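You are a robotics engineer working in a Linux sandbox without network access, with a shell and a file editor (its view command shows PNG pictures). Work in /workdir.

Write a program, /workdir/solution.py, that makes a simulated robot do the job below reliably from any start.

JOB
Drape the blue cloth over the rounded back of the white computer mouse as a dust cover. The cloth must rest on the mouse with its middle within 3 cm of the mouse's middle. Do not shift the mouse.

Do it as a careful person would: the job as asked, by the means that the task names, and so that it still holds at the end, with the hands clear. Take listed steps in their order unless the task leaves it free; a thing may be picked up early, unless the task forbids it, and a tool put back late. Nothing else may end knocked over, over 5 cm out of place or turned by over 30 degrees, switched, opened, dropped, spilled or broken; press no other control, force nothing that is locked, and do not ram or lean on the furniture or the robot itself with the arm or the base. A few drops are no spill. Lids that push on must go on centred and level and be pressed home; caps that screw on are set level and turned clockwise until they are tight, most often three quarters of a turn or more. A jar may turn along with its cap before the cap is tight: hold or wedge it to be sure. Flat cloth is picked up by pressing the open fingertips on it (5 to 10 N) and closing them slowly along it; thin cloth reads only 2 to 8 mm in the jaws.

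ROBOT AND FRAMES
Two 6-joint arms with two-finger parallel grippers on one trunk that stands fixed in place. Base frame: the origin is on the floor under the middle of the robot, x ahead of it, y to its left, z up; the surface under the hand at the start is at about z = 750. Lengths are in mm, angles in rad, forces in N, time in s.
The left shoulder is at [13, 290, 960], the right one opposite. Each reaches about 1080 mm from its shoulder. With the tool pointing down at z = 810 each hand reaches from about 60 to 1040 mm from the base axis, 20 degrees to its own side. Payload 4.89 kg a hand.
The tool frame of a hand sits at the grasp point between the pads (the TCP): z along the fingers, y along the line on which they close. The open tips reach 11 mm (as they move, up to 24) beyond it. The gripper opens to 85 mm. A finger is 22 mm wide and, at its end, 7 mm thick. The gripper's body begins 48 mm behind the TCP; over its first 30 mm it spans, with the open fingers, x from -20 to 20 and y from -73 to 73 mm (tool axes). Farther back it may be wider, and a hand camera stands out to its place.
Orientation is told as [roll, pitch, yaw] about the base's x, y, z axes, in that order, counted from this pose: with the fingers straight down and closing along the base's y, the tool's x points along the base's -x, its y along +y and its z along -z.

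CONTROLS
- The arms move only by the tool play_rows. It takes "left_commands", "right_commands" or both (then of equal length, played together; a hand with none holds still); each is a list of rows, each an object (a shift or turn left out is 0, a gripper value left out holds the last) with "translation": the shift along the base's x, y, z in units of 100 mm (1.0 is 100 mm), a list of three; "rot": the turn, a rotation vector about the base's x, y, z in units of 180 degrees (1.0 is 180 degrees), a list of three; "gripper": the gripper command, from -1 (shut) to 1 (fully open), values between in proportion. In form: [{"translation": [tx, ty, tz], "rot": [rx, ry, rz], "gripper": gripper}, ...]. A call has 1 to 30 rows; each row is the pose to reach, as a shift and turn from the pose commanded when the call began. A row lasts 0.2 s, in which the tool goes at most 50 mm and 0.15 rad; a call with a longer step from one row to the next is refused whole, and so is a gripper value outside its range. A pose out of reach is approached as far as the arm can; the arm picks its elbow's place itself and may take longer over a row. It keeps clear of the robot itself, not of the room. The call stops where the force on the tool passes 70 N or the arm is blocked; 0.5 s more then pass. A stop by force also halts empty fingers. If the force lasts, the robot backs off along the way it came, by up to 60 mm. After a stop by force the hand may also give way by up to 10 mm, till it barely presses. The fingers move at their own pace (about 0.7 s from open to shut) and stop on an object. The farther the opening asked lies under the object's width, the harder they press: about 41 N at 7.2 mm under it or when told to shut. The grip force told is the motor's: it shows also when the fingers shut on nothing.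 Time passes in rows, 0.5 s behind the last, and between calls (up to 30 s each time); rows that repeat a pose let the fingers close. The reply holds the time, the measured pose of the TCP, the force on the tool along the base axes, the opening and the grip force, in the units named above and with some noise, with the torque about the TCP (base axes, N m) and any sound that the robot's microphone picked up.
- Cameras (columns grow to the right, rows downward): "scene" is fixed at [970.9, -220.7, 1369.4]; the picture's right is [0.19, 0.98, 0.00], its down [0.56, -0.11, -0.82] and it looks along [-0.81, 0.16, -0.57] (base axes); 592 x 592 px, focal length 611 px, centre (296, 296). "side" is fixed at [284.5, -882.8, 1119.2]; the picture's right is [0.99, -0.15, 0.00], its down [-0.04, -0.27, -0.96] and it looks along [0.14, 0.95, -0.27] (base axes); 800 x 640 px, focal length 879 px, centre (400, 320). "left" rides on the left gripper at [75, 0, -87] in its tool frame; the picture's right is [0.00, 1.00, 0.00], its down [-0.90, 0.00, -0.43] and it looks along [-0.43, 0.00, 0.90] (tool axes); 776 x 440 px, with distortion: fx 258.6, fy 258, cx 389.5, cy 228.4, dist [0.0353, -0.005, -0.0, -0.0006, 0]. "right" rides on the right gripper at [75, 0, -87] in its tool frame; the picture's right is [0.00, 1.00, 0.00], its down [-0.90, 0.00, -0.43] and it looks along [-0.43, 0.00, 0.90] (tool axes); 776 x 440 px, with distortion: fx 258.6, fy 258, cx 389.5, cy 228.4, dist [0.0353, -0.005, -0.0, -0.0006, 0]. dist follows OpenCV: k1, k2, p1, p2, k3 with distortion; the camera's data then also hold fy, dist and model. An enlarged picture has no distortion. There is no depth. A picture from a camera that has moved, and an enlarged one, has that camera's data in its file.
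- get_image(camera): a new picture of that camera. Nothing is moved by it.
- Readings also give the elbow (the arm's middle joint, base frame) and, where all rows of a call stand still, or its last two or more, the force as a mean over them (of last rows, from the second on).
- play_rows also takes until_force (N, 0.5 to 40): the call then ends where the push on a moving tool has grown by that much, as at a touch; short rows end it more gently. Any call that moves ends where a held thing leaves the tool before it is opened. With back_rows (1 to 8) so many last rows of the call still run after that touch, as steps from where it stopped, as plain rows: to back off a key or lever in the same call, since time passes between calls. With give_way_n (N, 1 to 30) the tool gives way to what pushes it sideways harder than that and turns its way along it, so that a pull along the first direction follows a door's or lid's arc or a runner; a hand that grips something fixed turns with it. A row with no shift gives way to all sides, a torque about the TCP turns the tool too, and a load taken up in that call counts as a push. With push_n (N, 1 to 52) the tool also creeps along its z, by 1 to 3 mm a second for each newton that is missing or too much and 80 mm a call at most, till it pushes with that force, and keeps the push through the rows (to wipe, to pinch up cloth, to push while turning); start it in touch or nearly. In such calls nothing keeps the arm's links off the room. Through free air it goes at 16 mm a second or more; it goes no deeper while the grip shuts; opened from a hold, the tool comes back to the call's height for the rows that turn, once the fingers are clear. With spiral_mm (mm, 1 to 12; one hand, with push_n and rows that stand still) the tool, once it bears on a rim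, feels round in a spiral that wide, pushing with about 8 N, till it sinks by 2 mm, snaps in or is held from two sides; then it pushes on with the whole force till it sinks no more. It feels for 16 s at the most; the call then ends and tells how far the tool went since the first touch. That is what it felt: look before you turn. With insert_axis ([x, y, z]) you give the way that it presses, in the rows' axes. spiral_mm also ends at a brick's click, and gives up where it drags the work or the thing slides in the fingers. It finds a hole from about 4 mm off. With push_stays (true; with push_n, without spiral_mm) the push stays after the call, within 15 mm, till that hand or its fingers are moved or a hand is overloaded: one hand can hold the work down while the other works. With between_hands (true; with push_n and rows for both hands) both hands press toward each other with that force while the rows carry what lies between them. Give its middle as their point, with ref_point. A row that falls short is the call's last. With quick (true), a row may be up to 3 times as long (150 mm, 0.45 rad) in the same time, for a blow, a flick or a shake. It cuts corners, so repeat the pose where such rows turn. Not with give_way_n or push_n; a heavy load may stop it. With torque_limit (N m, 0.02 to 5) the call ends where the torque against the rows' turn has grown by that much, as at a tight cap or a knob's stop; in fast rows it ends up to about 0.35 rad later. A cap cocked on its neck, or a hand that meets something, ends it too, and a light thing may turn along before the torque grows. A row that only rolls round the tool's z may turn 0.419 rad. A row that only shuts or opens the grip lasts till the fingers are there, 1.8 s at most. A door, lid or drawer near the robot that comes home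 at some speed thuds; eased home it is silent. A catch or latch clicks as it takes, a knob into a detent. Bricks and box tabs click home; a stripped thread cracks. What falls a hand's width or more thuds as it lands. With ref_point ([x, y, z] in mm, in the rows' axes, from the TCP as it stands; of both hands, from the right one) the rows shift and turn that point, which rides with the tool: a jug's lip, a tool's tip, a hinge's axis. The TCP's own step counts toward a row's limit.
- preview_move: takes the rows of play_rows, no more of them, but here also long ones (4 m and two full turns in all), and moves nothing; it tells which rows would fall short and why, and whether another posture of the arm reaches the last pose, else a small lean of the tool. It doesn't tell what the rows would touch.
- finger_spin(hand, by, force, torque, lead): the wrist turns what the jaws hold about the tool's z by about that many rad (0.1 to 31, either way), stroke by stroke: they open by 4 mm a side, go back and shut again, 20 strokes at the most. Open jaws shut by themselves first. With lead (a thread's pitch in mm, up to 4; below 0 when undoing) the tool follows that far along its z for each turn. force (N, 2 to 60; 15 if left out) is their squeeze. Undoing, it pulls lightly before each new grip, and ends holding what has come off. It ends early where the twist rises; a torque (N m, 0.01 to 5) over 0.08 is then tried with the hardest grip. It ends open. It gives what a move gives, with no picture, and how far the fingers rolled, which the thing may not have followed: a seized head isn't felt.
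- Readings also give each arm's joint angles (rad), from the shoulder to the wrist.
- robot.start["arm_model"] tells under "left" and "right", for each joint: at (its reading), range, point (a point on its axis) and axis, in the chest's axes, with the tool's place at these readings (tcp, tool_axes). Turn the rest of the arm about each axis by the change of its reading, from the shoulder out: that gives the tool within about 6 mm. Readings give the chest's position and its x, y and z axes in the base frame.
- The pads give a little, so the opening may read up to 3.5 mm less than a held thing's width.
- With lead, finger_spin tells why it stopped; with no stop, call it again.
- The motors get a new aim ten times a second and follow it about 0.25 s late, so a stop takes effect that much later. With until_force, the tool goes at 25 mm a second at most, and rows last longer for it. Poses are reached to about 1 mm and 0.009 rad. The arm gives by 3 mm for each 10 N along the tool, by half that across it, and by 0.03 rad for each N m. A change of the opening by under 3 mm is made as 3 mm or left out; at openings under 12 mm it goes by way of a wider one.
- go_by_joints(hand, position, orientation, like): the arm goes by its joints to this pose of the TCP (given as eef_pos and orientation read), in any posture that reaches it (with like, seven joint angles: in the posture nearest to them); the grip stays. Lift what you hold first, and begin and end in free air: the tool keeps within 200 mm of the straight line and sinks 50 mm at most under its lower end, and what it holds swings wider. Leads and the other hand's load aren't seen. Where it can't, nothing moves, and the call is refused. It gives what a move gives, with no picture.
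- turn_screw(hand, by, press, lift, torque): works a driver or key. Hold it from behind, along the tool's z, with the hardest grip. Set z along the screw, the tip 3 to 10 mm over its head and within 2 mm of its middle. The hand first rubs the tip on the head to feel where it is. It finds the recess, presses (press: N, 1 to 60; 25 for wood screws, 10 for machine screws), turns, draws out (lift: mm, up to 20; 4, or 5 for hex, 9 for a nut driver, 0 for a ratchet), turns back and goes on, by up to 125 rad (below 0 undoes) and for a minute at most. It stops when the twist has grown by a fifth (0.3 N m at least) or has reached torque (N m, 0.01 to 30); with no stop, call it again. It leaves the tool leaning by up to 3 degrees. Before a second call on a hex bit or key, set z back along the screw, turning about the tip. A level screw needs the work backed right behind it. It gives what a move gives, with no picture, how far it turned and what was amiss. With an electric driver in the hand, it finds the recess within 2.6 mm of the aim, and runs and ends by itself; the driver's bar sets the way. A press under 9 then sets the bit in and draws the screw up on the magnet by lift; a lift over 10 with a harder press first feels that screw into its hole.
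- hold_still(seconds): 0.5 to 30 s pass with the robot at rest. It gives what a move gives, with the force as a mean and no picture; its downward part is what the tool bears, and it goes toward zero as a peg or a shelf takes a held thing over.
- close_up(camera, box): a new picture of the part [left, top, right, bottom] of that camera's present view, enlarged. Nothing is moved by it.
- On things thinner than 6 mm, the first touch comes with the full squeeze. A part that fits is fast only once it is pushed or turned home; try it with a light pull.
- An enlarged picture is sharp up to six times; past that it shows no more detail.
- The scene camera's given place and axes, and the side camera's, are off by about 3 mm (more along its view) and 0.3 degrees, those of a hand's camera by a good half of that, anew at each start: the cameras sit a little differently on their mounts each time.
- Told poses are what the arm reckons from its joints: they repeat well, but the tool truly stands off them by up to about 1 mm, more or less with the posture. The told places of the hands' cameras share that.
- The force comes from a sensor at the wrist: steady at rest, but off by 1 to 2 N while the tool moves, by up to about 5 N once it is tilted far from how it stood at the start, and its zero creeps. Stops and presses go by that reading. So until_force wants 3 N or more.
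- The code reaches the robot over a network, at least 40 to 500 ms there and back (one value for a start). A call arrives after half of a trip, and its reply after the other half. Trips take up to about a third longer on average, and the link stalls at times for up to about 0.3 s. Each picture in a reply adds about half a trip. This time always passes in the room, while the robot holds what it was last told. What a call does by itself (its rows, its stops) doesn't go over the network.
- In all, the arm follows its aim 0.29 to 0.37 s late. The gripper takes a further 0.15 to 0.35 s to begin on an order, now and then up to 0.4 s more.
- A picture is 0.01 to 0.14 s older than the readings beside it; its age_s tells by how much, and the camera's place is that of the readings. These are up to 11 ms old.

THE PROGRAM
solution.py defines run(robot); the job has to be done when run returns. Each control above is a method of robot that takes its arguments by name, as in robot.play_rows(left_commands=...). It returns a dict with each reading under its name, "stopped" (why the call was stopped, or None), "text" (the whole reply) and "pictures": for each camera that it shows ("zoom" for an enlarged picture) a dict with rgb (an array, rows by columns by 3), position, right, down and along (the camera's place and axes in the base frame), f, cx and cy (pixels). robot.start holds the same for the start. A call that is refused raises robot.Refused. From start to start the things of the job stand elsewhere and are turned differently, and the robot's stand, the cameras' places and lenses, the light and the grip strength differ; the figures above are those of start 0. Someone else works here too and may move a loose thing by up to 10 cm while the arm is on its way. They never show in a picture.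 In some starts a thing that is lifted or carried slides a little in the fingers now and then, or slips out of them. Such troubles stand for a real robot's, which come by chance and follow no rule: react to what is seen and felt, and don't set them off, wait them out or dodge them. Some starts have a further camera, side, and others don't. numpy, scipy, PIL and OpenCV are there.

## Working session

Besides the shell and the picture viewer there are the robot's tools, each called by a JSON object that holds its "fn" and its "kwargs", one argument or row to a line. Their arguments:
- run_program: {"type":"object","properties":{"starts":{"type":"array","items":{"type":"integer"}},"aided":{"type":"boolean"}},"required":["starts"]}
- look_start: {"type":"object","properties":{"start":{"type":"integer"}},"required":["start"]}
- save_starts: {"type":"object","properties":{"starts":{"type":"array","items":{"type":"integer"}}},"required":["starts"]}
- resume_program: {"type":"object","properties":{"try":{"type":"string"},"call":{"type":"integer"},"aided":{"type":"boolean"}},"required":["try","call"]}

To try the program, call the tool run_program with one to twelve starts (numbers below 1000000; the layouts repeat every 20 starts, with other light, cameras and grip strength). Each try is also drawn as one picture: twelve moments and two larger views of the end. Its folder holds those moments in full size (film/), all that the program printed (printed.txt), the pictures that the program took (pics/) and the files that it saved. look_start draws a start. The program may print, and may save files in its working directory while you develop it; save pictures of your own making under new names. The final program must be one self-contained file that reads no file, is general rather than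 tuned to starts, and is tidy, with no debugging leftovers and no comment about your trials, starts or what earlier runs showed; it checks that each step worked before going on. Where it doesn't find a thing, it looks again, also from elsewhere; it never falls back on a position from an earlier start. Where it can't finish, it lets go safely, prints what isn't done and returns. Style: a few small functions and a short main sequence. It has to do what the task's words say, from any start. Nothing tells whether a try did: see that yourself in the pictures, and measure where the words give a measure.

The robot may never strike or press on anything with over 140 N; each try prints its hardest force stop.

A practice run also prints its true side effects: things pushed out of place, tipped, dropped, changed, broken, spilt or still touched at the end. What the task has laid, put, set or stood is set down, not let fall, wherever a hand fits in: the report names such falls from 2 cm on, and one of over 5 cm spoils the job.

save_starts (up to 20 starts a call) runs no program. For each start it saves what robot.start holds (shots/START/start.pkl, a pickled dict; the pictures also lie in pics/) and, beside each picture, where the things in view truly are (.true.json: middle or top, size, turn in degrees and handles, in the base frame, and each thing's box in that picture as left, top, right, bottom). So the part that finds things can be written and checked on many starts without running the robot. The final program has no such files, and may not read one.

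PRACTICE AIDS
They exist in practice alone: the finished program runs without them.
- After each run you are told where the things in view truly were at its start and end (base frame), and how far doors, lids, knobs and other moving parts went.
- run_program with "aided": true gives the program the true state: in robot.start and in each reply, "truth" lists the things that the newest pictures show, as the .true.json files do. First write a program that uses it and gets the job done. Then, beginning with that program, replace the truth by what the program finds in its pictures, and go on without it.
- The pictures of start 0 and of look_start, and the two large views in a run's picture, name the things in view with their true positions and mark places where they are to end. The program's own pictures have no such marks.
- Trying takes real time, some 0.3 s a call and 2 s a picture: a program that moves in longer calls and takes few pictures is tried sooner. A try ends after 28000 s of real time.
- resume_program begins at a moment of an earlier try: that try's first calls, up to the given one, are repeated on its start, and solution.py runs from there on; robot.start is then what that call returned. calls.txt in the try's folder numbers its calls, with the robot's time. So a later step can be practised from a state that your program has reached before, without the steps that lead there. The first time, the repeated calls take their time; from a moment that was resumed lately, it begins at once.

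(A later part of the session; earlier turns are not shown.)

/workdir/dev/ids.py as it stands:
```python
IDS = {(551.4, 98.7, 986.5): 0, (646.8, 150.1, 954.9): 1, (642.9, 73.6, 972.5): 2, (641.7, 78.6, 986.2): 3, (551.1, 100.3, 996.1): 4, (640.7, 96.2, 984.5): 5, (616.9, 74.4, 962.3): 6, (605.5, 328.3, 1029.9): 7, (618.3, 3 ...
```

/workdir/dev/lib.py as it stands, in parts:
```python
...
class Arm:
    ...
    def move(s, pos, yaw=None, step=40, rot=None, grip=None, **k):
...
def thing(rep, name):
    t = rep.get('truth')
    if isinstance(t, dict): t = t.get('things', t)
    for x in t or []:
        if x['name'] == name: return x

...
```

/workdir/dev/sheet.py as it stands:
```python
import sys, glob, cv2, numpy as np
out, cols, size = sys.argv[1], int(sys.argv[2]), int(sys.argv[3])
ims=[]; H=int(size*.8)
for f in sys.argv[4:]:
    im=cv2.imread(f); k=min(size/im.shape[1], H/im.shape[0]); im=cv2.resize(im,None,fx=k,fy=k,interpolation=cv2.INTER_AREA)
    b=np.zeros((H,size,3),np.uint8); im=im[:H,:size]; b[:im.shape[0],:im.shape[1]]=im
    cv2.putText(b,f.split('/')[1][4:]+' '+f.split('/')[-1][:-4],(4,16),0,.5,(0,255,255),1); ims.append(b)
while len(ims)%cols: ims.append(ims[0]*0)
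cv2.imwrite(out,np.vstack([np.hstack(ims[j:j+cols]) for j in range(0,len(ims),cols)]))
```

{"fn": "run_program", "kwargs": {
  "starts": [0,1,2,4],
  "aided": true
}}

```text
start 0: the program ran to its end; ended at 40 s after 15 calls; force stops 0; side effects: none; picture: runs/004_start0/film.png
truly, at the start (base frame, mm): microfibre cloth middle [404.0, -212.0, 753.0], its own corners [[316.0, -150.0, 757.0], [342.0, -295.0, 753.0], [487.0, -272.0, 756.0], [461.0, -127.0, 753.0]], 100% lying open; computer mouse middle [350.0, 40.0, 762.0], turned -90.0 degrees; fisheye lens middle [651.0, -42.0, 835.0], turned -90.0 degrees; focus ring middle [651.0, -42.0, 824.0], turned to 60.0 degrees (shut 0.0, open 120.0); camera antenna middle [638.0, -50.0, 817.0], turned to 1.3 degrees (shut 0.0, open 90.0); right arrow key middle [614.0, 176.0, 759.0], slid to -0.0 (shut 0.0, open 2.0); down arrow key middle [602.0, 191.0, 759.0], slid to -0.0 (shut 0.0, open 2.0); up arrow key middle [610.0, 195.0, 759.0], slid to -0.0 (shut 0.0, open 2.0); left arrow key middle [598.0, 210.0, 759.0], slid to -0.0 (shut 0.0, open 2.0); right shift key middle [626.0, 195.0, 759.0], slid to -0.0 (shut 0.0, open 2.0); door camera middle [651.0, -42.0, 792.0], turned -152.0 degrees; right control key middle [590.0, 227.0, 759.0], slid to -0.0 (shut 0.0, open 2.0); enter key middle [645.0, 198.0, 759.0], slid to -0.0 (shut 0.0, open 2.0); slash key middle [613.0, 223.0, 759.0], slid to -0.0 (shut 0.0, open 2.0); quote key middle [634.0, 222.0, 759.0], slid to -0.0 (shut 0.0, open 2.0); full-stop key middle [605.0, 240.0, 759.0], slid to -0.0 (shut 0.0, open 2.0)
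truly, at the end (base frame, mm): microfibre cloth middle [359.0, 40.0, 761.0], its own corners [[288.0, 114.0, 755.0], [290.0, -30.0, 753.0], [427.0, -34.0, 756.0], [425.0, 112.0, 753.0]], 96% lying open; computer mouse middle [350.0, 40.0, 762.0], turned -90.0 degrees; left mouse button middle [362.0, 10.0, 763.0], turned to -0.0 degrees (shut 0.0, open 2.0); scroll wheel middle [350.0, 4.0, 764.0], turned to 0.0 degrees (shut 0.0, open 360.0); right mouse button middle [338.0, 10.0, 763.0], turned to -0.0 degrees (shut 0.0, open 2.0); function key middle [512.0, 391.0, 759.0], slid to -0.0 (shut 0.0, open 2.0); menu key middle [520.0, 374.0, 759.0], slid to -0.0 (shut 0.0, open 2.0); left control key middle [504.0, 408.0, 759.0], slid to -0.0 (shut 0.0, open 2.0); left shift key middle [526.0, 405.0, 759.0], slid to -0.0 (shut 0.0, open 2.0); left alt key middle [529.0, 354.0, 759.0], slid to -0.0 (shut 0.0, open 2.0); letter z key middle [539.0, 377.0, 759.0], slid to -0.0 (shut 0.0, open 2.0); letter x key middle [547.0, 360.0, 759.0], slid to -0.0 (shut 0.0, open 2.0); letter a key middle [552.0, 394.0, 759.0], slid to -0.0 (shut 0.0, open 2.0); caps lock key middle [541.0, 418.0, 759.0], slid to -0.0 (shut 0.0, open 2.0); letter s key middle [561.0, 377.0, 759.0], slid to -0.0 (shut 0.0, open 2.0); letter c key middle [556.0, 343.0, 759.0], slid to -0.0 (shut 0.0, open 2.0)
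truly, parts that move: focus ring turns from 0 (shut) to 120 (open) degrees: 60 at the start, 60 to 60 on the way, 60 at the end; camera antenna turns from 0 (shut) to 90 (open) degrees: 1.3 at the start, 1.3 to 1.3 on the way, 1.3 at the end; right arrow key slides from 0 (shut) to 2 (open) mm: -0 at the start, -0 to -0 on the way, -0 at the end; down arrow key slides from 0 (shut) to 2 (open) mm: -0 at the start, -0 to -0 on the way, -0 at the end; up arrow key slides from 0 (shut) to 2 (open) mm: -0 at the start, -0 to -0 on the way, -0 at the end; left arrow key slides from 0 (shut) to 2 (open) mm: -0 at the start, -0 to -0 on the way, -0 at the end; right shift key slides from 0 (shut) to 2 (open) mm: -0 at the start, -0 to -0 on the way, -0 at the end; right control key slides from 0 (shut) to 2 (open) mm: -0 at the start, -0 to -0 on the way, -0 at the end
[ 447.4 -204.2  777.3] 8.7 12.6
## pinched (([416.0, -210.0, 756.0], [[335.0, -146.0, 757.0], [359.0, -291.0, 753.0], [495.0, -260.0, 756.0], [473.0, -138.0, 757.0]], 772.0, 0.88), ([350.0, 40.0, 762.0], -90.0))
## over (([274.0, 41.0, 879.0], [[271.0, 108.0, 811.0], [278.0, -20.0, 809.0], [283.0, -26.0, 891.0], [320.0, 90.0, 904.0]], 930.0, 0.26), ([350.0, 40.0, 762.0], -90.0))
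## low2 (([354.0, 39.0, 770.0], [[288.0, 114.0, 755.0], [290.0, -30.0, 753.0], [411.0, -23.0, 761.0], [423.0, 93.0, 763.0]], 794.0, 0.79), ([350.0, 40.0, 762.0], -90.0))
## end (([359.0, 40.0, 761.0], [[288.0, 114.0, 755.0], [290.0, -30.0, 753.0], [427.0, -34.0, 756.0], [425.0, 112.0, 753.0]], 776.0, 0.96), ([350.0, 40.0, 762.0], -90.0))
## end (([359.0, 40.0, 761.0], [[288.0, 114.0, 755.0], [290.0, -30.0, 753.0], [427.0, -34.0, 756.0], [425.0, 112.0, 753.0]], 776.0, 0.96), ([350.0, 40.0, 762.0], -90.0))

start 1: the program ran to its end; ended at 33 s after 15 calls; force stops 0; side effects: none; picture: runs/004_start1/film.png
truly, at the start (base frame, mm): microfibre cloth middle [404.0, -212.0, 753.0], its own corners [[316.0, -150.0, 757.0], [342.0, -295.0, 753.0], [487.0, -272.0, 756.0], [461.0, -127.0, 753.0]], 100% lying open; computer mouse middle [350.0, 40.0, 762.0], turned -90.0 degrees; plastic grass middle [785.0, 255.0, 830.0], turned -73.0 degrees; right arrow key middle [614.0, 176.0, 759.0], slid to -0.0 (shut 0.0, open 2.0); enter key middle [645.0, 199.0, 759.0], slid to -0.0 (shut 0.0, open 2.0); right shift key middle [626.0, 195.0, 759.0], slid to -0.0 (shut 0.0, open 2.0); backslash key middle [665.0, 200.0, 759.0], slid to -0.0 (shut 0.0, open 2.0); up arrow key middle [610.0, 195.0, 759.0], slid to -0.0 (shut 0.0, open 2.0); down arrow key middle [602.0, 191.0, 759.0], slid to -0.0 (shut 0.0, open 2.0); close-bracket key middle [657.0, 217.0, 759.0], slid to -0.0 (shut 0.0, open 2.0); backspace key middle [681.0, 213.0, 759.0], slid to -0.0 (shut 0.0, open 2.0); quote key middle [634.0, 222.0, 759.0], slid to -0.0 (shut 0.0, open 2.0); left arrow key middle [598.0, 210.0, 759.0], slid to -0.0 (shut 0.0, open 2.0); slash key middle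 [613.0, 223.0, 759.0], slid to -0.0 (shut 0.0, open 2.0); open-bracket key middle [649.0, 235.0, 759.0], slid to -0.0 (shut 0.0, open 2.0); delete key middle [700.0, 217.0, 759.0], slid to -0.0 (shut 0.0, open 2.0)
truly, at the end (base frame, mm): microfibre cloth middle [350.0, 46.0, 770.0], its own corners [[299.0, 128.0, 754.0], [282.0, -18.0, 753.0], [379.0, 50.0, 765.0], [372.0, 87.0, 767.0]], 63% lying open; computer mouse middle [350.0, 40.0, 762.0], turned -90.0 degrees; left mouse button middle [362.0, 11.0, 763.0], turned to -0.0 degrees (shut 0.0, open 2.0); scroll wheel middle [350.0, 4.0, 764.0], turned to -0.0 degrees (shut 0.0, open 360.0); right mouse button middle [338.0, 10.0, 763.0], turned to -0.0 degrees (shut 0.0, open 2.0); function key middle [512.0, 391.0, 759.0], slid to -0.0 (shut 0.0, open 2.0); menu key middle [520.0, 374.0, 759.0], slid to -0.0 (shut 0.0, open 2.0); left control key middle [504.0, 408.0, 759.0], slid to -0.0 (shut 0.0, open 2.0); left shift key middle [526.0, 406.0, 759.0], slid to -0.0 (shut 0.0, open 2.0); left alt key middle [529.0, 354.0, 759.0], slid to -0.0 (shut 0.0, open 2.0); letter z key middle [539.0, 378.0, 759.0], slid to -0.0 (shut 0.0, open 2.0); letter x key middle [547.0, 360.0, 759.0], slid to -0.0 (shut 0.0, open 2.0); letter a key middle [552.0, 394.0, 759.0], slid to -0.0 (shut 0.0, open 2.0); caps lock key middle [541.0, 418.0, 759.0], slid to -0.0 (shut 0.0, open 2.0); letter s key middle [560.0, 377.0, 759.0], slid to -0.0 (shut 0.0, open 2.0); letter c key middle [556.0, 343.0, 759.0], slid to -0.0 (shut 0.0, open 2.0)
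truly, parts that move: right arrow key slides from 0 (shut) to 2 (open) mm: -0 at the start, -0 to -0 on the way, -0 at the end; enter key slides from 0 (shut) to 2 (open) mm: -0 at the start, -0 to -0 on the way, -0 at the end; right shift key slides from 0 (shut) to 2 (open) mm: -0 at the start, -0 to -0 on the way, -0 at the end; backslash key slides from 0 (shut) to 2 (open) mm: -0 at the start, -0 to -0 on the way, -0 at the end; up arrow key slides from 0 (shut) to 2 (open) mm: -0 at the start, -0 to -0 on the way, -0 at the end; down arrow key slides from 0 (shut) to 2 (open) mm: -0 at the start, -0 to -0 on the way, -0 at the end; close-bracket key slides from 0 (shut) to 2 (open) mm: -0 at the start, -0 to -0 on the way, -0 at the end; backspace key slides from 0 (shut) to 2 (open) mm: -0 at the start, -0 to -0 on the way, -0 at the end
[ 459.6 -203.   777.8] 6.5 10.0
## pinched (([408.0, -211.0, 756.0], [[328.0, -149.0, 758.0], [353.0, -293.0, 753.0], [488.0, -248.0, 756.0], [469.0, -151.0, 753.0]], 773.0, 0.85), ([350.0, 40.0, 762.0], -90.0))
## over (([255.0, 42.0, 876.0], [[269.0, 86.0, 809.0], [222.0, 4.0, 813.0], [293.0, 37.0, 863.0], [285.0, 43.0, 862.0]], 933.0, 0.32), ([350.0, 40.0, 762.0], -90.0))
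## low2 (([349.0, 44.0, 773.0], [[302.0, 125.0, 754.0], [285.0, -21.0, 753.0], [380.0, 41.0, 765.0], [377.0, 79.0, 769.0]], 802.0, 0.55), ([350.0, 40.0, 762.0], -90.0))
## end (([350.0, 46.0, 770.0], [[299.0, 128.0, 754.0], [282.0, -18.0, 753.0], [379.0, 50.0, 765.0], [372.0, 87.0, 767.0]], 792.0, 0.63), ([350.0, 40.0, 762.0], -90.0))
## end (([350.0, 46.0, 770.0], [[299.0, 128.0, 754.0], [282.0, -18.0, 753.0], [379.0, 50.0, 765.0], [372.0, 87.0, 767.0]], 792.0, 0.63), ([350.0, 40.0, 762.0], -90.0))

start 2: the program ran to its end; ended at 35 s after 15 calls; force stops 0; side effects: none; picture: runs/004_start2/film.png
truly, at the start (base frame, mm): microfibre cloth middle [404.0, -212.0, 753.0], its own corners [[316.0, -150.0, 757.0], [342.0, -295.0, 753.0], [487.0, -272.0, 756.0], [461.0, -127.0, 753.0]], 100% lying open; computer mouse middle [350.0, 40.0, 762.0], turned -90.0 degrees; fisheye lens middle [651.0, -42.0, 835.0], turned -90.0 degrees; focus ring middle [651.0, -42.0, 824.0], turned to 60.0 degrees (shut 0.0, open 120.0); camera antenna middle [638.0, -50.0, 817.0], turned to 1.3 degrees (shut 0.0, open 90.0); door camera middle [651.0, -42.0, 792.0], turned -152.0 degrees; rear cover middle [651.0, -42.0, 768.0], turned -152.0 degrees; right arrow key middle [614.0, 176.0, 759.0], slid to -0.0 (shut 0.0, open 2.0); right shift key middle [626.0, 195.0, 759.0], slid to -0.0 (shut 0.0, open 2.0); down arrow key middle [602.0, 191.0, 759.0], slid to -0.0 (shut 0.0, open 2.0); enter key middle [645.0, 198.0, 759.0], slid to -0.0 (shut 0.0, open 2.0); up arrow key middle [610.0, 195.0, 759.0], slid to -0.0 (shut 0.0, open 2.0); backslash key middle [666.0, 200.0, 759.0], slid to -0.0 (shut 0.0, open 2.0); left arrow key middle [598.0,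 210.0, 759.0], slid to -0.0 (shut 0.0, open 2.0); backspace key middle [681.0, 213.0, 759.0], slid to -0.0 (shut 0.0, open 2.0); close-bracket key middle [657.0, 217.0, 759.0], slid to -0.0 (shut 0.0, open 2.0)
truly, at the end (base frame, mm): microfibre cloth middle [352.0, 35.0, 770.0], its own corners [[325.0, 104.0, 753.0], [317.0, -35.0, 754.0], [426.0, -26.0, 755.0], [348.0, 88.0, 771.0]], 67% lying open; computer mouse middle [350.0, 40.0, 762.0], turned -90.0 degrees; left mouse button middle [362.0, 10.0, 763.0], turned to -0.0 degrees (shut 0.0, open 2.0); right mouse button middle [338.0, 10.0, 763.0], turned to -0.0 degrees (shut 0.0, open 2.0); scroll wheel middle [350.0, 4.0, 764.0], turned to -0.0 degrees (shut 0.0, open 360.0); function key middle [512.0, 391.0, 759.0], slid to -0.0 (shut 0.0, open 2.0); menu key middle [520.0, 374.0, 759.0], slid to -0.0 (shut 0.0, open 2.0); left control key middle [504.0, 408.0, 759.0], slid to -0.0 (shut 0.0, open 2.0); left shift key middle [526.0, 405.0, 759.0], slid to -0.0 (shut 0.0, open 2.0); left alt key middle [529.0, 354.0, 759.0], slid to -0.0 (shut 0.0, open 2.0); letter z key middle [539.0, 377.0, 759.0], slid to -0.0 (shut 0.0, open 2.0); letter x key middle [547.0, 360.0, 759.0], slid to -0.0 (shut 0.0, open 2.0); letter a key middle [552.0, 394.0, 759.0], slid to -0.0 (shut 0.0, open 2.0); caps lock key middle [541.0, 418.0, 759.0], slid to -0.0 (shut 0.0, open 2.0); letter s key middle [561.0, 377.0, 759.0], slid to -0.0 (shut 0.0, open 2.0); letter c key middle [556.0, 343.0, 759.0], slid to -0.0 (shut 0.0, open 2.0)
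truly, parts that move: focus ring turns from 0 (shut) to 120 (open) degrees: 60 at the start, 60 to 60 on the way, 60 at the end; camera antenna turns from 0 (shut) to 90 (open) degrees: 1.3 at the start, 1.3 to 1.3 on the way, 1.3 at the end; right arrow key slides from 0 (shut) to 2 (open) mm: -0 at the start, -0 to -0 on the way, -0 at the end; right shift key slides from 0 (shut) to 2 (open) mm: -0 at the start, -0 to -0 on the way, -0 at the end; down arrow key slides from 0 (shut) to 2 (open) mm: -0 at the start, -0 to -0 on the way, -0 at the end; enter key slides from 0 (shut) to 2 (open) mm: -0 at the start, -0 to -0 on the way, -0 at the end; up arrow key slides from 0 (shut) to 2 (open) mm: -0 at the start, -0 to -0 on the way, -0 at the end; backslash key slides from 0 (shut) to 2 (open) mm: -0 at the start, -0 to -0 on the way, -0 at the end
[ 395.  -157.3  777.5] 6.9 6.4
## pinched (([404.0, -207.0, 755.0], [[340.0, -139.0, 757.0], [342.0, -284.0, 753.0], [486.0, -262.0, 756.0], [436.0, -127.0, 753.0]], 770.0, 0.86), ([350.0, 40.0, 762.0], -90.0))
## over (([357.0, -57.0, 871.0], [[342.0, 5.0, 865.0], [338.0, -89.0, 799.0], [405.0, -51.0, 813.0], [346.0, -17.0, 868.0]], 930.0, 0.32), ([350.0, 40.0, 762.0], -90.0))
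## low2 (([351.0, 35.0, 774.0], [[344.0, 92.0, 768.0], [317.0, -35.0, 754.0], [427.0, -16.0, 756.0], [339.0, 79.0, 772.0]], 796.0, 0.55), ([350.0, 40.0, 762.0], -90.0))
## end (([352.0, 35.0, 770.0], [[325.0, 104.0, 753.0], [317.0, -35.0, 754.0], [426.0, -26.0, 755.0], [348.0, 88.0, 771.0]], 785.0, 0.67), ([350.0, 40.0, 762.0], -90.0))
## end (([352.0, 35.0, 770.0], [[325.0, 104.0, 753.0], [317.0, -35.0, 754.0], [426.0, -26.0, 755.0], [348.0, 88.0, 771.0]], 785.0, 0.67), ([350.0, 40.0, 762.0], -90.0))

start 4: the program ran to its end; ended at 34 s after 15 calls; force stops 0; side effects: none; picture: runs/004_start4/film.png
truly, at the start (base frame, mm): microfibre cloth middle [404.0, -212.0, 753.0], its own corners [[316.0, -150.0, 757.0], [342.0, -295.0, 753.0], [487.0, -272.0, 756.0], [461.0, -127.0, 753.0]], 100% lying open; computer mouse middle [350.0, 40.0, 762.0], turned -90.0 degrees; fisheye lens middle [651.0, -42.0, 835.0], turned -90.0 degrees; focus ring middle [651.0, -42.0, 824.0], turned to 60.0 degrees (shut 0.0, open 120.0); camera antenna middle [638.0, -50.0, 817.0], turned to 1.3 degrees (shut 0.0, open 90.0); power bank button middle [576.0, -584.0, 773.0], slid to -0.0 (shut 0.0, open 2.0); power bank middle [571.0, -556.0, 761.0], turned -20.0 degrees; right arrow key middle [614.0, 176.0, 759.0], slid to -0.0 (shut 0.0, open 2.0); down arrow key middle [602.0, 191.0, 759.0], slid to -0.0 (shut 0.0, open 2.0); up arrow key middle [610.0, 195.0, 759.0], slid to -0.0 (shut 0.0, open 2.0); left arrow key middle [598.0, 210.0, 759.0], slid to -0.0 (shut 0.0, open 2.0); right shift key middle [626.0, 195.0, 759.0], slid to -0.0 (shut 0.0, open 2.0); door camera middle [651.0, -42.0, 792.0], turned -152.0 degrees; right control key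 middle [590.0, 227.0, 759.0], slid to -0.0 (shut 0.0, open 2.0); enter key middle [645.0, 198.0, 759.0], slid to -0.0 (shut 0.0, open 2.0); slash key middle [613.0, 223.0, 759.0], slid to -0.0 (shut 0.0, open 2.0)
truly, at the end (base frame, mm): microfibre cloth middle [350.0, 49.0, 762.0], its own corners [[280.0, 125.0, 756.0], [280.0, -22.0, 753.0], [418.0, -23.0, 753.0], [410.0, 124.0, 753.0]], 93% lying open; computer mouse middle [350.0, 40.0, 762.0], turned -90.0 degrees; left mouse button middle [362.0, 10.0, 763.0], turned to -0.0 degrees (shut 0.0, open 2.0); right mouse button middle [338.0, 10.0, 763.0], turned to -0.0 degrees (shut 0.0, open 2.0); function key middle [512.0, 391.0, 759.0], slid to -0.0 (shut 0.0, open 2.0); menu key middle [520.0, 374.0, 759.0], slid to -0.0 (shut 0.0, open 2.0); left control key middle [504.0, 408.0, 759.0], slid to -0.0 (shut 0.0, open 2.0); left shift key middle [526.0, 405.0, 759.0], slid to -0.0 (shut 0.0, open 2.0); left alt key middle [529.0, 354.0, 759.0], slid to -0.0 (shut 0.0, open 2.0); letter z key middle [539.0, 377.0, 759.0], slid to -0.0 (shut 0.0, open 2.0); letter x key middle [547.0, 360.0, 759.0], slid to -0.0 (shut 0.0, open 2.0); letter a key middle [552.0, 394.0, 759.0], slid to -0.0 (shut 0.0, open 2.0); caps lock key middle [541.0, 418.0, 759.0], slid to -0.0 (shut 0.0, open 2.0); letter s key middle [561.0, 377.0, 759.0], slid to -0.0 (shut 0.0, open 2.0); letter c key middle [556.0, 343.0, 759.0], slid to -0.0 (shut 0.0, open 2.0); letter d key middle [569.0, 360.0, 759.0], slid to -0.0 (shut 0.0, open 2.0)
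truly, parts that move: focus ring turns from 0 (shut) to 120 (open) degrees: 60 at the start, 60 to 60 on the way, 60 at the end; camera antenna turns from 0 (shut) to 90 (open) degrees: 1.3 at the start, 1.3 to 1.3 on the way, 1.3 at the end; power bank button slides from 0 (shut) to 2 (open) mm: -0 at the start, -0 to -0 on the way, -0 at the end; right arrow key slides from 0 (shut) to 2 (open) mm: -0 at the start, -0 to -0 on the way, -0 at the end; down arrow key slides from 0 (shut) to 2 (open) mm: -0 at the start, -0 to -0 on the way, -0 at the end; up arrow key slides from 0 (shut) to 2 (open) mm: -0 at the start, -0 to -0 on the way, -0 at the end; left arrow key slides from 0 (shut) to 2 (open) mm: -0 at the start, -0 to -0 on the way, -0 at the end; right shift key slides from 0 (shut) to 2 (open) mm: -0 at the start, -0 to -0 on the way, -0 at the end
[ 397.2 -169.4  777.5] 6.9 7.4
## pinched (([402.0, -199.0, 755.0], [[330.0, -135.0, 754.0], [342.0, -279.0, 753.0], [485.0, -254.0, 756.0], [444.0, -120.0, 753.0]], 770.0, 0.89), ([350.0, 40.0, 762.0], -90.0))
## over (([351.0, -37.0, 878.0], [[303.0, 11.0, 896.0], [291.0, -58.0, 810.0], [408.0, -63.0, 813.0], [394.0, 9.0, 900.0]], 931.0, 0.31), ([350.0, 40.0, 762.0], -90.0))
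## low2 (([350.0, 44.0, 768.0], [[308.0, 116.0, 753.0], [279.0, -21.0, 753.0], [418.0, -21.0, 754.0], [388.0, 114.0, 757.0]], 796.0, 0.79), ([350.0, 40.0, 762.0], -90.0))
## end (([350.0, 49.0, 762.0], [[280.0, 125.0, 756.0], [280.0, -22.0, 753.0], [418.0, -23.0, 753.0], [410.0, 124.0, 753.0]], 777.0, 0.93), ([350.0, 40.0, 762.0], -90.0))
## end (([350.0, 49.0, 762.0], [[280.0, 125.0, 756.0], [280.0, -22.0, 753.0], [418.0, -23.0, 753.0], [410.0, 124.0, 753.0]], 777.0, 0.93), ([350.0, 40.0, 762.0], -90.0))
```

```bash
cd /workdir; python3 dev/sheet.py dev/s.png 5 360 runs/004_start*/pics/*zoom*.png
```

```text
(no output)
```

View /workdir/dev/s.png

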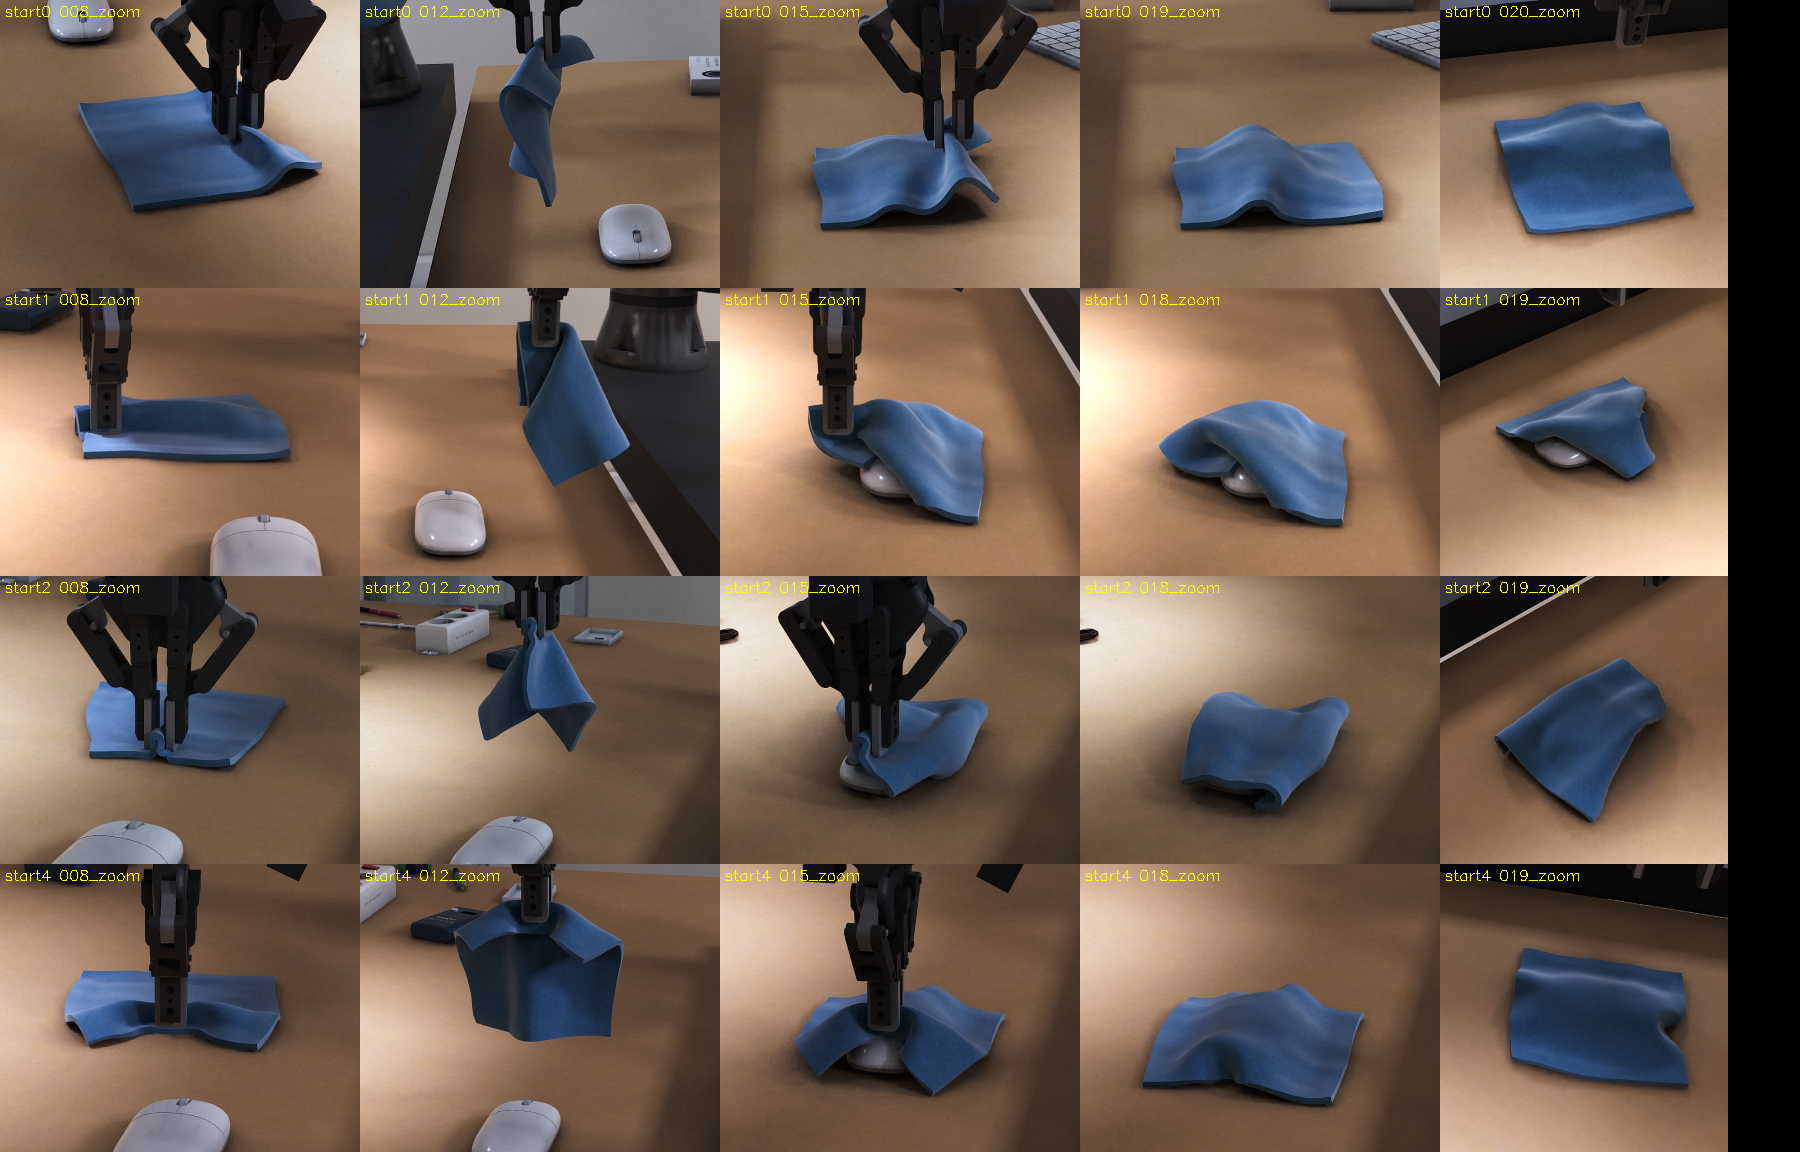

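```bash
cd /workdir; cat > dev/e4.py <<'E'
def run(robot):
    R, L = Arm(robot, 'right'), Arm(robot, 'left')
    L.move([450, 420, 1020])
    out = []
    def shot():
        r = robot.get_image(camera='right')
        out.append((r['pictures']['right'], thing(r, 'microfibre cloth'), thing(r, 'computer mouse')))
    R.move([350, -80, 1030], 0); shot()
    R.move([550, -350, 1030], 0); shot()
    R.move([550, 150, 1030], 0); shot()
    M = thing(robot.start, 'computer mouse')['centre']
    R.move([M[0]+120, M[1], 950], np.pi/2); shot()
    R.move([M[0]+20, M[1], 950], 0); shot()
    pickle.dump(out, open('views.pkl', 'wb'))
E
cat dev/ids.py dev/lib.py dev/e4.py > solution.py
```

```text
(no output)
```

{"fn": "run_program", "kwargs": {
  "starts": [8,19,15,6,10],
  "aided": true
}}

```text
start 8: the program ran to its end; ended at 19 s after 11 calls; force stops 0; side effects: none; picture: runs/005_start8/film.png
truly, at the start (base frame, mm): microfibre cloth middle [404.0, -112.0, 753.0], its own corners [[316.0, -50.0, 757.0], [342.0, -195.0, 753.0], [487.0, -172.0, 756.0], [461.0, -27.0, 753.0]], 100% lying open; computer mouse middle [350.0, 140.0, 762.0], turned -90.0 degrees; caution sign middle [798.0, -294.0, 810.0], turned -136.0 degrees; back leaf middle [819.0, -315.0, 810.0], turned to 28.0 degrees (shut 0.0, open 28.0); plastic grass middle [785.0, 355.0, 830.0], turned -73.0 degrees; slash key middle [613.0, 323.0, 759.0], slid to -0.0 (shut 0.0, open 2.0); quote key middle [634.0, 322.0, 759.0], slid to -0.0 (shut 0.0, open 2.0); semicolon key middle [626.0, 339.0, 759.0], slid to -0.0 (shut 0.0, open 2.0); full-stop key middle [605.0, 340.0, 759.0], slid to -0.0 (shut 0.0, open 2.0); left arrow key middle [598.0, 310.0, 759.0], slid to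 -0.0 (shut 0.0, open 2.0); right control key middle [590.0, 327.0, 759.0], slid to -0.0 (shut 0.0, open 2.0); right shift key middle [626.0, 295.0, 759.0], slid to -0.0 (shut 0.0, open 2.0); up arrow key middle [610.0, 295.0, 759.0], slid to -0.0 (shut 0.0, open 2.0); open-bracket key middle [649.0, 335.0, 759.0], slid to -0.0 (shut 0.0, open 2.0); letter l key middle [618.0, 357.0, 759.0], slid to -0.0 (shut 0.0, open 2.0); down arrow key middle [602.0, 291.0, 759.0], slid to -0.0 (shut 0.0, open 2.0)
truly, at the end (base frame, mm): microfibre cloth middle [404.0, -112.0, 753.0], its own corners [[316.0, -50.0, 757.0], [342.0, -195.0, 753.0], [487.0, -172.0, 756.0], [461.0, -27.0, 753.0]], 100% lying open; computer mouse middle [350.0, 140.0, 762.0], turned -90.0 degrees; left mouse button middle [362.0, 110.0, 763.0], turned to -0.0 degrees (shut 0.0, open 2.0); scroll wheel middle [350.0, 104.0, 764.0], turned to -0.0 degrees (shut 0.0, open 360.0); right mouse button middle [338.0, 110.0, 763.0], turned to -0.0 degrees (shut 0.0, open 2.0); left alt key middle [529.0, 454.0, 759.0], slid to -0.0 (shut 0.0, open 2.0); menu key middle [520.0, 474.0, 759.0], slid to -0.0 (shut 0.0, open 2.0); function key middle [512.0, 491.0, 759.0], slid to -0.0 (shut 0.0, open 2.0); left control key middle [504.0, 508.0, 759.0], slid to -0.0 (shut 0.0, open 2.0); letter x key middle [548.0, 460.0, 759.0], slid to -0.0 (shut 0.0, open 2.0); letter z key middle [539.0, 477.0, 759.0], slid to -0.0 (shut 0.0, open 2.0); space key middle [555.0, 400.0, 759.0], slid to -0.0 (shut 0.0, open 2.0); letter c key middle [556.0, 443.0, 759.0], slid to -0.0 (shut 0.0, open 2.0); letter v key middle [564.0, 426.0, 759.0], slid to -0.0 (shut 0.0, open 2.0); left shift key middle [526.0, 505.0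, 759.0], slid to -0.0 (shut 0.0, open 2.0); letter b key middle [572.0, 409.0, 759.0], slid to -0.0 (shut 0.0, open 2.0)
truly, parts that move: back leaf turns from 0 (shut) to 28 (open) degrees: 28 at the start, 28 to 28 on the way, 28 at the end; slash key slides from 0 (shut) to 2 (open) mm: -0 at the start, -0 to -0 on the way, -0 at the end; quote key slides from 0 (shut) to 2 (open) mm: -0 at the start, -0 to -0 on the way, -0 at the end; semicolon key slides from 0 (shut) to 2 (open) mm: -0 at the start, -0 to -0 on the way, -0 at the end; full-stop key slides from 0 (shut) to 2 (open) mm: -0 at the start, -0 to -0 on the way, -0 at the end; left arrow key slides from 0 (shut) to 2 (open) mm: -0 at the start, -0 to -0 on the way, -0 at the end; right control key slides from 0 (shut) to 2 (open) mm: -0 at the start, -0 to -0 on the way, -0 at the end; right shift key slides from 0 (shut) to 2 (open) mm: -0 at the start, -0 to -0 on the way, -0 at the end

start 19: the program ran to its end; ended at 19 s after 11 calls; force stops 0; side effects: none; picture: runs/005_start19/film.png
truly, at the start (base frame, mm): microfibre cloth middle [404.0, -262.0, 753.0], its own corners [[316.0, -200.0, 757.0], [342.0, -345.0, 753.0], [487.0, -322.0, 756.0], [461.0, -177.0, 753.0]], 100% lying open; computer mouse middle [350.0, -10.0, 762.0], turned -90.0 degrees; fisheye lens middle [651.0, -92.0, 835.0], turned -90.0 degrees; focus ring middle [651.0, -92.0, 824.0], turned to 60.0 degrees (shut 0.0, open 120.0); camera antenna middle [638.0, -100.0, 817.0], turned to 1.3 degrees (shut 0.0, open 90.0); door camera middle [651.0, -92.0, 792.0], turned -152.0 degrees; rear cover middle [651.0, -92.0, 768.0], turned -152.0 degrees; big usb plug middle [653.0,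 -133.0, 754.0], turned -19.0 degrees; right arrow key middle [614.0, 126.0, 759.0], slid to -0.0 (shut 0.0, open 2.0); twist tie middle [644.0, -162.0, 756.0]; usb cable middle [637.0, -167.0, 755.0]; down arrow key middle [602.0, 141.0, 759.0], slid to -0.0 (shut 0.0, open 2.0); up arrow key middle [610.0, 145.0, 759.0], slid to -0.0 (shut 0.0, open 2.0); right shift key middle [626.0, 145.0, 759.0], slid to -0.0 (shut 0.0, open 2.0); left arrow key middle [598.0, 160.0, 759.0], slid to -0.0 (shut 0.0, open 2.0); enter key middle [645.0, 149.0, 759.0], slid to -0.0 (shut 0.0, open 2.0)
truly, at the end (base frame, mm): microfibre cloth middle [404.0, -262.0, 753.0], its own corners [[316.0, -200.0, 757.0], [342.0, -345.0, 753.0], [487.0, -322.0, 756.0], [461.0, -177.0, 753.0]], 100% lying open; computer mouse middle [350.0, -10.0, 762.0], turned -90.0 degrees; left mouse button middle [362.0, -39.0, 763.0], turned to -0.0 degrees (shut 0.0, open 2.0); scroll wheel middle [350.0, -46.0, 764.0], turned to -0.0 degrees (shut 0.0, open 360.0); right mouse button middle [338.0, -40.0, 763.0], turned to -0.0 degrees (shut 0.0, open 2.0); left control key middle [504.0, 358.0, 759.0], slid to -0.0 (shut 0.0, open 2.0); left shift key middle [526.0, 356.0, 759.0], slid to -0.0 (shut 0.0, open 2.0); function key middle [512.0, 341.0, 759.0], slid to -0.0 (shut 0.0, open 2.0); caps lock key middle [541.0, 368.0, 759.0], slid to -0.0 (shut 0.0, open 2.0); tab key middle [557.0, 378.0, 759.0], slid to -0.0 (shut 0.0, open 2.0); menu key middle [520.0, 324.0, 759.0], slid to -0.0 (shut 0.0, open 2.0); backtick key middle [572.0, 391.0, 759.0], slid to -0.0 (shut 0.0, open 2.0); letter a key middle [552.0, 344.0, 759.0], slid to -0.0 (shut 0.0, open 2.0); letter z key middle [539.0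, 328.0, 759.0], slid to -0.0 (shut 0.0, open 2.0); carton lid middle [515.0, 550.0, 761.0], turned -96.0 degrees; letter q key middle [567.0, 357.0, 759.0], slid to -0.0 (shut 0.0, open 2.0)
truly, parts that move: focus ring turns from 0 (shut) to 120 (open) degrees: 60 at the start, 60 to 60 on the way, 60 at the end; camera antenna turns from 0 (shut) to 90 (open) degrees: 1.3 at the start, 1.3 to 1.3 on the way, 1.3 at the end; right arrow key slides from 0 (shut) to 2 (open) mm: -0 at the start, -0 to -0 on the way, -0 at the end; down arrow key slides from 0 (shut) to 2 (open) mm: -0 at the start, -0 to -0 on the way, -0 at the end; up arrow key slides from 0 (shut) to 2 (open) mm: -0 at the start, -0 to -0 on the way, -0 at the end; right shift key slides from 0 (shut) to 2 (open) mm: -0 at the start, -0 to -0 on the way, -0 at the end; left arrow key slides from 0 (shut) to 2 (open) mm: -0 at the start, -0 to -0 on the way, -0 at the end; enter key slides from 0 (shut) to 2 (open) mm: -0 at the start, -0 to -0 on the way, -0 at the end

start 15: the program ran to its end; ended at 21 s after 11 calls; force stops 0; side effects: none; picture: runs/005_start15/film.png
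truly, at the start (base frame, mm): microfibre cloth middle [404.0, -262.0, 753.0], its own corners [[316.0, -200.0, 757.0], [342.0, -345.0, 753.0], [487.0, -322.0, 756.0], [461.0, -177.0, 753.0]], 100% lying open; computer mouse middle [350.0, -10.0, 762.0], turned -90.0 degrees; power bank middle [571.0, -606.0, 761.0], turned -20.0 degrees; power bank button middle [576.0, -634.0, 773.0], slid to -0.0 (shut 0.0, open 2.0); fisheye lens middle [651.0, -92.0, 835.0], turned -90.0 degrees; caution sign middle [798.0, -444.0, 810.0], turned -136.0 degrees; focus ring middle [651.0, -92.0, 824.0], turned to 60.0 degrees (shut 0.0, open 120.0); camera antenna middle [638.0, -100.0, 817.0], turned to 1.3 degrees (shut 0.0, open 90.0); back leaf middle [819.0, -465.0, 810.0], turned to 28.0 degrees (shut 0.0, open 28.0); door camera middle [651.0, -92.0, 792.0], turned -152.0 degrees; right arrow key middle [614.0, 126.0, 759.0], slid to -0.0 (shut 0.0, open 2.0); down arrow key middle [602.0, 141.0, 759.0], slid to -0.0 (shut 0.0, open 2.0); up arrow key middle [610.0, 145.0, 759.0], slid to -0.0 (shut 0.0, open 2.0); right shift key middle [626.0, 145.0, 759.0], slid to -0.0 (shut 0.0, open 2.0); left arrow key middle [598.0, 160.0, 759.0], slid to -0.0 (shut 0.0, open 2.0); usb charger middle [680.0, -227.0, 782.0], turned -163.0 degrees
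truly, at the end (base frame, mm): microfibre cloth middle [404.0, -262.0, 753.0], its own corners [[316.0, -200.0, 757.0], [342.0, -345.0, 753.0], [487.0, -322.0, 756.0], [461.0, -177.0, 753.0]], 100% lying open; computer mouse middle [350.0, -10.0, 762.0], turned -90.0 degrees; left mouse button middle [362.0, -40.0, 763.0], turned to -0.0 degrees (shut 0.0, open 2.0); scroll wheel middle [350.0, -46.0, 764.0], turned to -0.0 degrees (shut 0.0, open 360.0); right mouse button middle [338.0, -40.0, 763.0], turned to -0.0 degrees (shut 0.0, open 2.0); left control key middle [504.0, 358.0, 759.0], slid to -0.0 (shut 0.0, open 2.0); left shift key middle [526.0, 355.0, 759.0], slid to -0.0 (shut 0.0, open 2.0); function key middle [512.0, 341.0, 759.0], slid to -0.0 (shut 0.0, open 2.0); caps lock key middle [541.0, 368.0, 759.0], slid to -0.0 (shut 0.0, open 2.0); tab key middle [557.0, 378.0, 759.0], slid to -0.0 (shut 0.0, open 2.0); menu key middle [520.0, 324.0, 759.0], slid to -0.0 (shut 0.0, open 2.0); backtick key middle [572.0, 391.0, 759.0], slid to -0.0 (shut 0.0, open 2.0); letter a key middle [552.0, 344.0, 759.0], slid to -0.0 (shut 0.0, open 2.0); letter z key middle [539.0, 327.0, 759.0], slid to -0.0 (shut 0.0, open 2.0); carton lid middle [515.0, 550.0, 761.0], turned -96.0 degrees; letter q key middle [568.0, 357.0, 759.0], slid to -0.0 (shut 0.0, open 2.0)
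truly, parts that move: power bank button slides from 0 (shut) to 2 (open) mm: -0 at the start, -0 to -0 on the way, -0 at the end; focus ring turns from 0 (shut) to 120 (open) degrees: 60 at the start, 60 to 60 on the way, 60 at the end; camera antenna turns from 0 (shut) to 90 (open) degrees: 1.3 at the start, 1.3 to 1.3 on the way, 1.3 at the end; back leaf turns from 0 (shut) to 28 (open) degrees: 28 at the start, 28 to 28 on the way, 28 at the end; right arrow key slides from 0 (shut) to 2 (open) mm: -0 at the start, -0 to -0 on the way, -0 at the end; down arrow key slides from 0 (shut) to 2 (open) mm: -0 at the start, -0 to -0 on the way, -0 at the end; up arrow key slides from 0 (shut) to 2 (open) mm: -0 at the start, -0 to -0 on the way, -0 at the end; right shift key slides from 0 (shut) to 2 (open) mm: -0 at the start, -0 to -0 on the way, -0 at the end

start 6: the program ran to its end; ended at 21 s after 11 calls; force stops 0; side effects: none; picture: runs/005_start6/film.png
truly, at the start (base frame, mm): microfibre cloth middle [404.0, -212.0, 753.0], its own corners [[316.0, -150.0, 757.0], [342.0, -295.0, 753.0], [487.0, -272.0, 756.0], [461.0, -127.0, 753.0]], 100% lying open; computer mouse middle [350.0, 40.0, 762.0], turned -90.0 degrees; fisheye lens middle [651.0, -42.0, 835.0], turned -90.0 degrees; focus ring middle [651.0, -42.0, 824.0], turned to 60.0 degrees (shut 0.0, open 120.0); camera antenna middle [638.0, -50.0, 817.0], turned to 1.3 degrees (shut 0.0, open 90.0); door camera middle [651.0, -42.0, 792.0], turned -152.0 degrees; right arrow key middle [614.0, 176.0, 759.0], slid to -0.0 (shut 0.0, open 2.0); rear cover middle [651.0, -42.0, 768.0], turned -152.0 degrees; down arrow key middle [602.0, 191.0, 759.0], slid to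 -0.0 (shut 0.0, open 2.0); right shift key middle [626.0, 195.0, 759.0], slid to -0.0 (shut 0.0, open 2.0); up arrow key middle [610.0, 195.0, 759.0], slid to -0.0 (shut 0.0, open 2.0); enter key middle [645.0, 198.0, 759.0], slid to -0.0 (shut 0.0, open 2.0); backslash key middle [666.0, 200.0, 759.0], slid to -0.0 (shut 0.0, open 2.0); left arrow key middle [598.0, 210.0, 759.0], slid to -0.0 (shut 0.0, open 2.0); slash key middle [613.0, 223.0, 759.0], slid to -0.0 (shut 0.0, open 2.0); close-bracket key middle [657.0, 217.0, 759.0], slid to -0.0 (shut 0.0, open 2.0)
truly, at the end (base frame, mm): microfibre cloth middle [404.0, -212.0, 753.0], its own corners [[316.0, -150.0, 757.0], [342.0, -295.0, 753.0], [487.0, -272.0, 756.0], [461.0, -127.0, 753.0]], 100% lying open; computer mouse middle [350.0, 40.0, 762.0], turned -90.0 degrees; left mouse button middle [362.0, 10.0, 763.0], turned to -0.0 degrees (shut 0.0, open 2.0); scroll wheel middle [350.0, 4.0, 764.0], turned to -0.0 degrees (shut 0.0, open 360.0); right mouse button middle [338.0, 10.0, 763.0], turned to -0.0 degrees (shut 0.0, open 2.0); left control key middle [504.0, 408.0, 759.0], slid to -0.0 (shut 0.0, open 2.0); function key middle [512.0, 391.0, 759.0], slid to -0.0 (shut 0.0, open 2.0); left shift key middle [526.0, 405.0, 759.0], slid to -0.0 (shut 0.0, open 2.0); menu key middle [520.0, 374.0, 759.0], slid to -0.0 (shut 0.0, open 2.0); caps lock key middle [541.0, 418.0, 759.0], slid to -0.0 (shut 0.0, open 2.0); letter z key middle [539.0, 377.0, 759.0], slid to -0.0 (shut 0.0, open 2.0); left alt key middle [529.0, 354.0, 759.0], slid to -0.0 (shut 0.0, open 2.0); letter a key middle [552.0, 394.0, 759.0], slid to -0.0 (shut 0.0, open 2.0); tab key middle [557.0, 428.0, 759.0], slid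 to -0.0 (shut 0.0, open 2.0); letter x key middle [547.0, 360.0, 759.0], slid to -0.0 (shut 0.0, open 2.0); letter q key middle [568.0, 407.0, 759.0], slid to -0.0 (shut 0.0, open 2.0)
truly, parts that move: focus ring turns from 0 (shut) to 120 (open) degrees: 60 at the start, 60 to 60 on the way, 60 at the end; camera antenna turns from 0 (shut) to 90 (open) degrees: 1.3 at the start, 1.3 to 1.3 on the way, 1.3 at the end; right arrow key slides from 0 (shut) to 2 (open) mm: -0 at the start, -0 to -0 on the way, -0 at the end; down arrow key slides from 0 (shut) to 2 (open) mm: -0 at the start, -0 to -0 on the way, -0 at the end; right shift key slides from 0 (shut) to 2 (open) mm: -0 at the start, -0 to -0 on the way, -0 at the end; up arrow key slides from 0 (shut) to 2 (open) mm: -0 at the start, -0 to -0 on the way, -0 at the end; enter key slides from 0 (shut) to 2 (open) mm: -0 at the start, -0 to -0 on the way, -0 at the end; backslash key slides from 0 (shut) to 2 (open) mm: -0 at the start, -0 to -0 on the way, -0 at the end

start 10: the program ran to its end; ended at 21 s after 11 calls; force stops 0; side effects: none; picture: runs/005_start10/film.png
truly, at the start (base frame, mm): microfibre cloth middle [454.0, -112.0, 753.0], its own corners [[366.0, -50.0, 757.0], [392.0, -195.0, 753.0], [537.0, -172.0, 756.0], [511.0, -27.0, 753.0]], 100% lying open; computer mouse middle [400.0, 140.0, 762.0], turned -90.0 degrees; plastic grass middle [835.0, 355.0, 830.0], turned -73.0 degrees; right alt key middle [630.0, 347.0, 759.0], slid to -0.0 (shut 0.0, open 2.0); right control key middle [640.0, 327.0, 759.0], slid to -0.0 (shut 0.0, open 2.0); comma key middle [647.0, 357.0, 759.0], slid to -0.0 (shut 0.0, open 2.0); full-stop key middle [655.0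, 340.0, 759.0], slid to -0.0 (shut 0.0, open 2.0); letter m key middle [638.0, 374.0, 759.0], slid to -0.0 (shut 0.0, open 2.0); slash key middle [663.0, 323.0, 759.0], slid to -0.0 (shut 0.0, open 2.0); left arrow key middle [648.0, 310.0, 759.0], slid to -0.0 (shut 0.0, open 2.0); letter l key middle [668.0, 357.0, 759.0], slid to -0.0 (shut 0.0, open 2.0); letter k key middle [660.0, 374.0, 759.0], slid to -0.0 (shut 0.0, open 2.0); semicolon key middle [676.0, 339.0, 759.0], slid to -0.0 (shut 0.0, open 2.0); letter n key middle [630.0, 391.0, 759.0], slid to -0.0 (shut 0.0, open 2.0); letter j key middle [651.0, 391.0, 759.0], slid to -0.0 (shut 0.0, open 2.0); quote key middle [684.0, 322.0, 759.0], slid to -0.0 (shut 0.0, open 2.0)
truly, at the end (base frame, mm): microfibre cloth middle [454.0, -112.0, 753.0], its own corners [[366.0, -50.0, 757.0], [392.0, -195.0, 753.0], [537.0, -172.0, 756.0], [511.0, -27.0, 753.0]], 100% lying open; computer mouse middle [400.0, 140.0, 762.0], turned -90.0 degrees; left mouse button middle [412.0, 110.0, 763.0], turned to -0.0 degrees (shut 0.0, open 2.0); scroll wheel middle [400.0, 104.0, 764.0], turned to -0.0 degrees (shut 0.0, open 360.0); right mouse button middle [388.0, 110.0, 763.0], turned to -0.0 degrees (shut 0.0, open 2.0); menu key middle [570.0, 474.0, 759.0], slid to -0.0 (shut 0.0, open 2.0); function key middle [562.0, 491.0, 759.0], slid to -0.0 (shut 0.0, open 2.0); left alt key middle [579.0, 454.0, 759.0], slid to -0.0 (shut 0.0, open 2.0); left control key middle [554.0, 508.0, 759.0], slid to -0.0 (shut 0.0, open 2.0); letter z key middle [589.0, 477.0, 759.0], slid to -0.0 (shut 0.0, open 2.0); left shift key middle [576.0, 505.0, 759.0], slid to -0.0 (shut 0.0, open 2.0); letter x key middle [598.0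, 460.0, 759.0], slid to -0.0 (shut 0.0, open 2.0); space key middle [605.0, 400.0, 759.0], slid to -0.0 (shut 0.0, open 2.0); letter c key middle [606.0, 443.0, 759.0], slid to -0.0 (shut 0.0, open 2.0); letter v key middle [614.0, 426.0, 759.0], slid to -0.0 (shut 0.0, open 2.0); letter a key middle [602.0, 494.0, 759.0], slid to -0.0 (shut 0.0, open 2.0)
truly, parts that move: right alt key slides from 0 (shut) to 2 (open) mm: -0 at the start, -0 to -0 on the way, -0 at the end; right control key slides from 0 (shut) to 2 (open) mm: -0 at the start, -0 to -0 on the way, -0 at the end; comma key slides from 0 (shut) to 2 (open) mm: -0 at the start, -0 to -0 on the way, -0 at the end; full-stop key slides from 0 (shut) to 2 (open) mm: -0 at the start, -0 to -0 on the way, -0 at the end; letter m key slides from 0 (shut) to 2 (open) mm: -0 at the start, -0 to -0 on the way, -0 at the end; slash key slides from 0 (shut) to 2 (open) mm: -0 at the start, -0 to -0 on the way, -0 at the end; left arrow key slides from 0 (shut) to 2 (open) mm: -0 at the start, -0 to -0 on the way, -0 at the end; letter l key slides from 0 (shut) to 2 (open) mm: -0 at the start, -0 to -0 on the way, -0 at the end
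```

```bash
cd /workdir; ls runs/005_start8; sed -i 's/H=int(size\*.8)/H=int(size*float(__import__("os").environ.get("AR",.8)))/' dev/sheet.py; AR=.57 python3 dev/sheet.py dev/s.png 5 388 $(ls runs/005_start*/pics/*right.png | grep -v 000_)
```

```text
calls.txt
film
film.png
pics
printed.txt
solution.py
views.pkl
```

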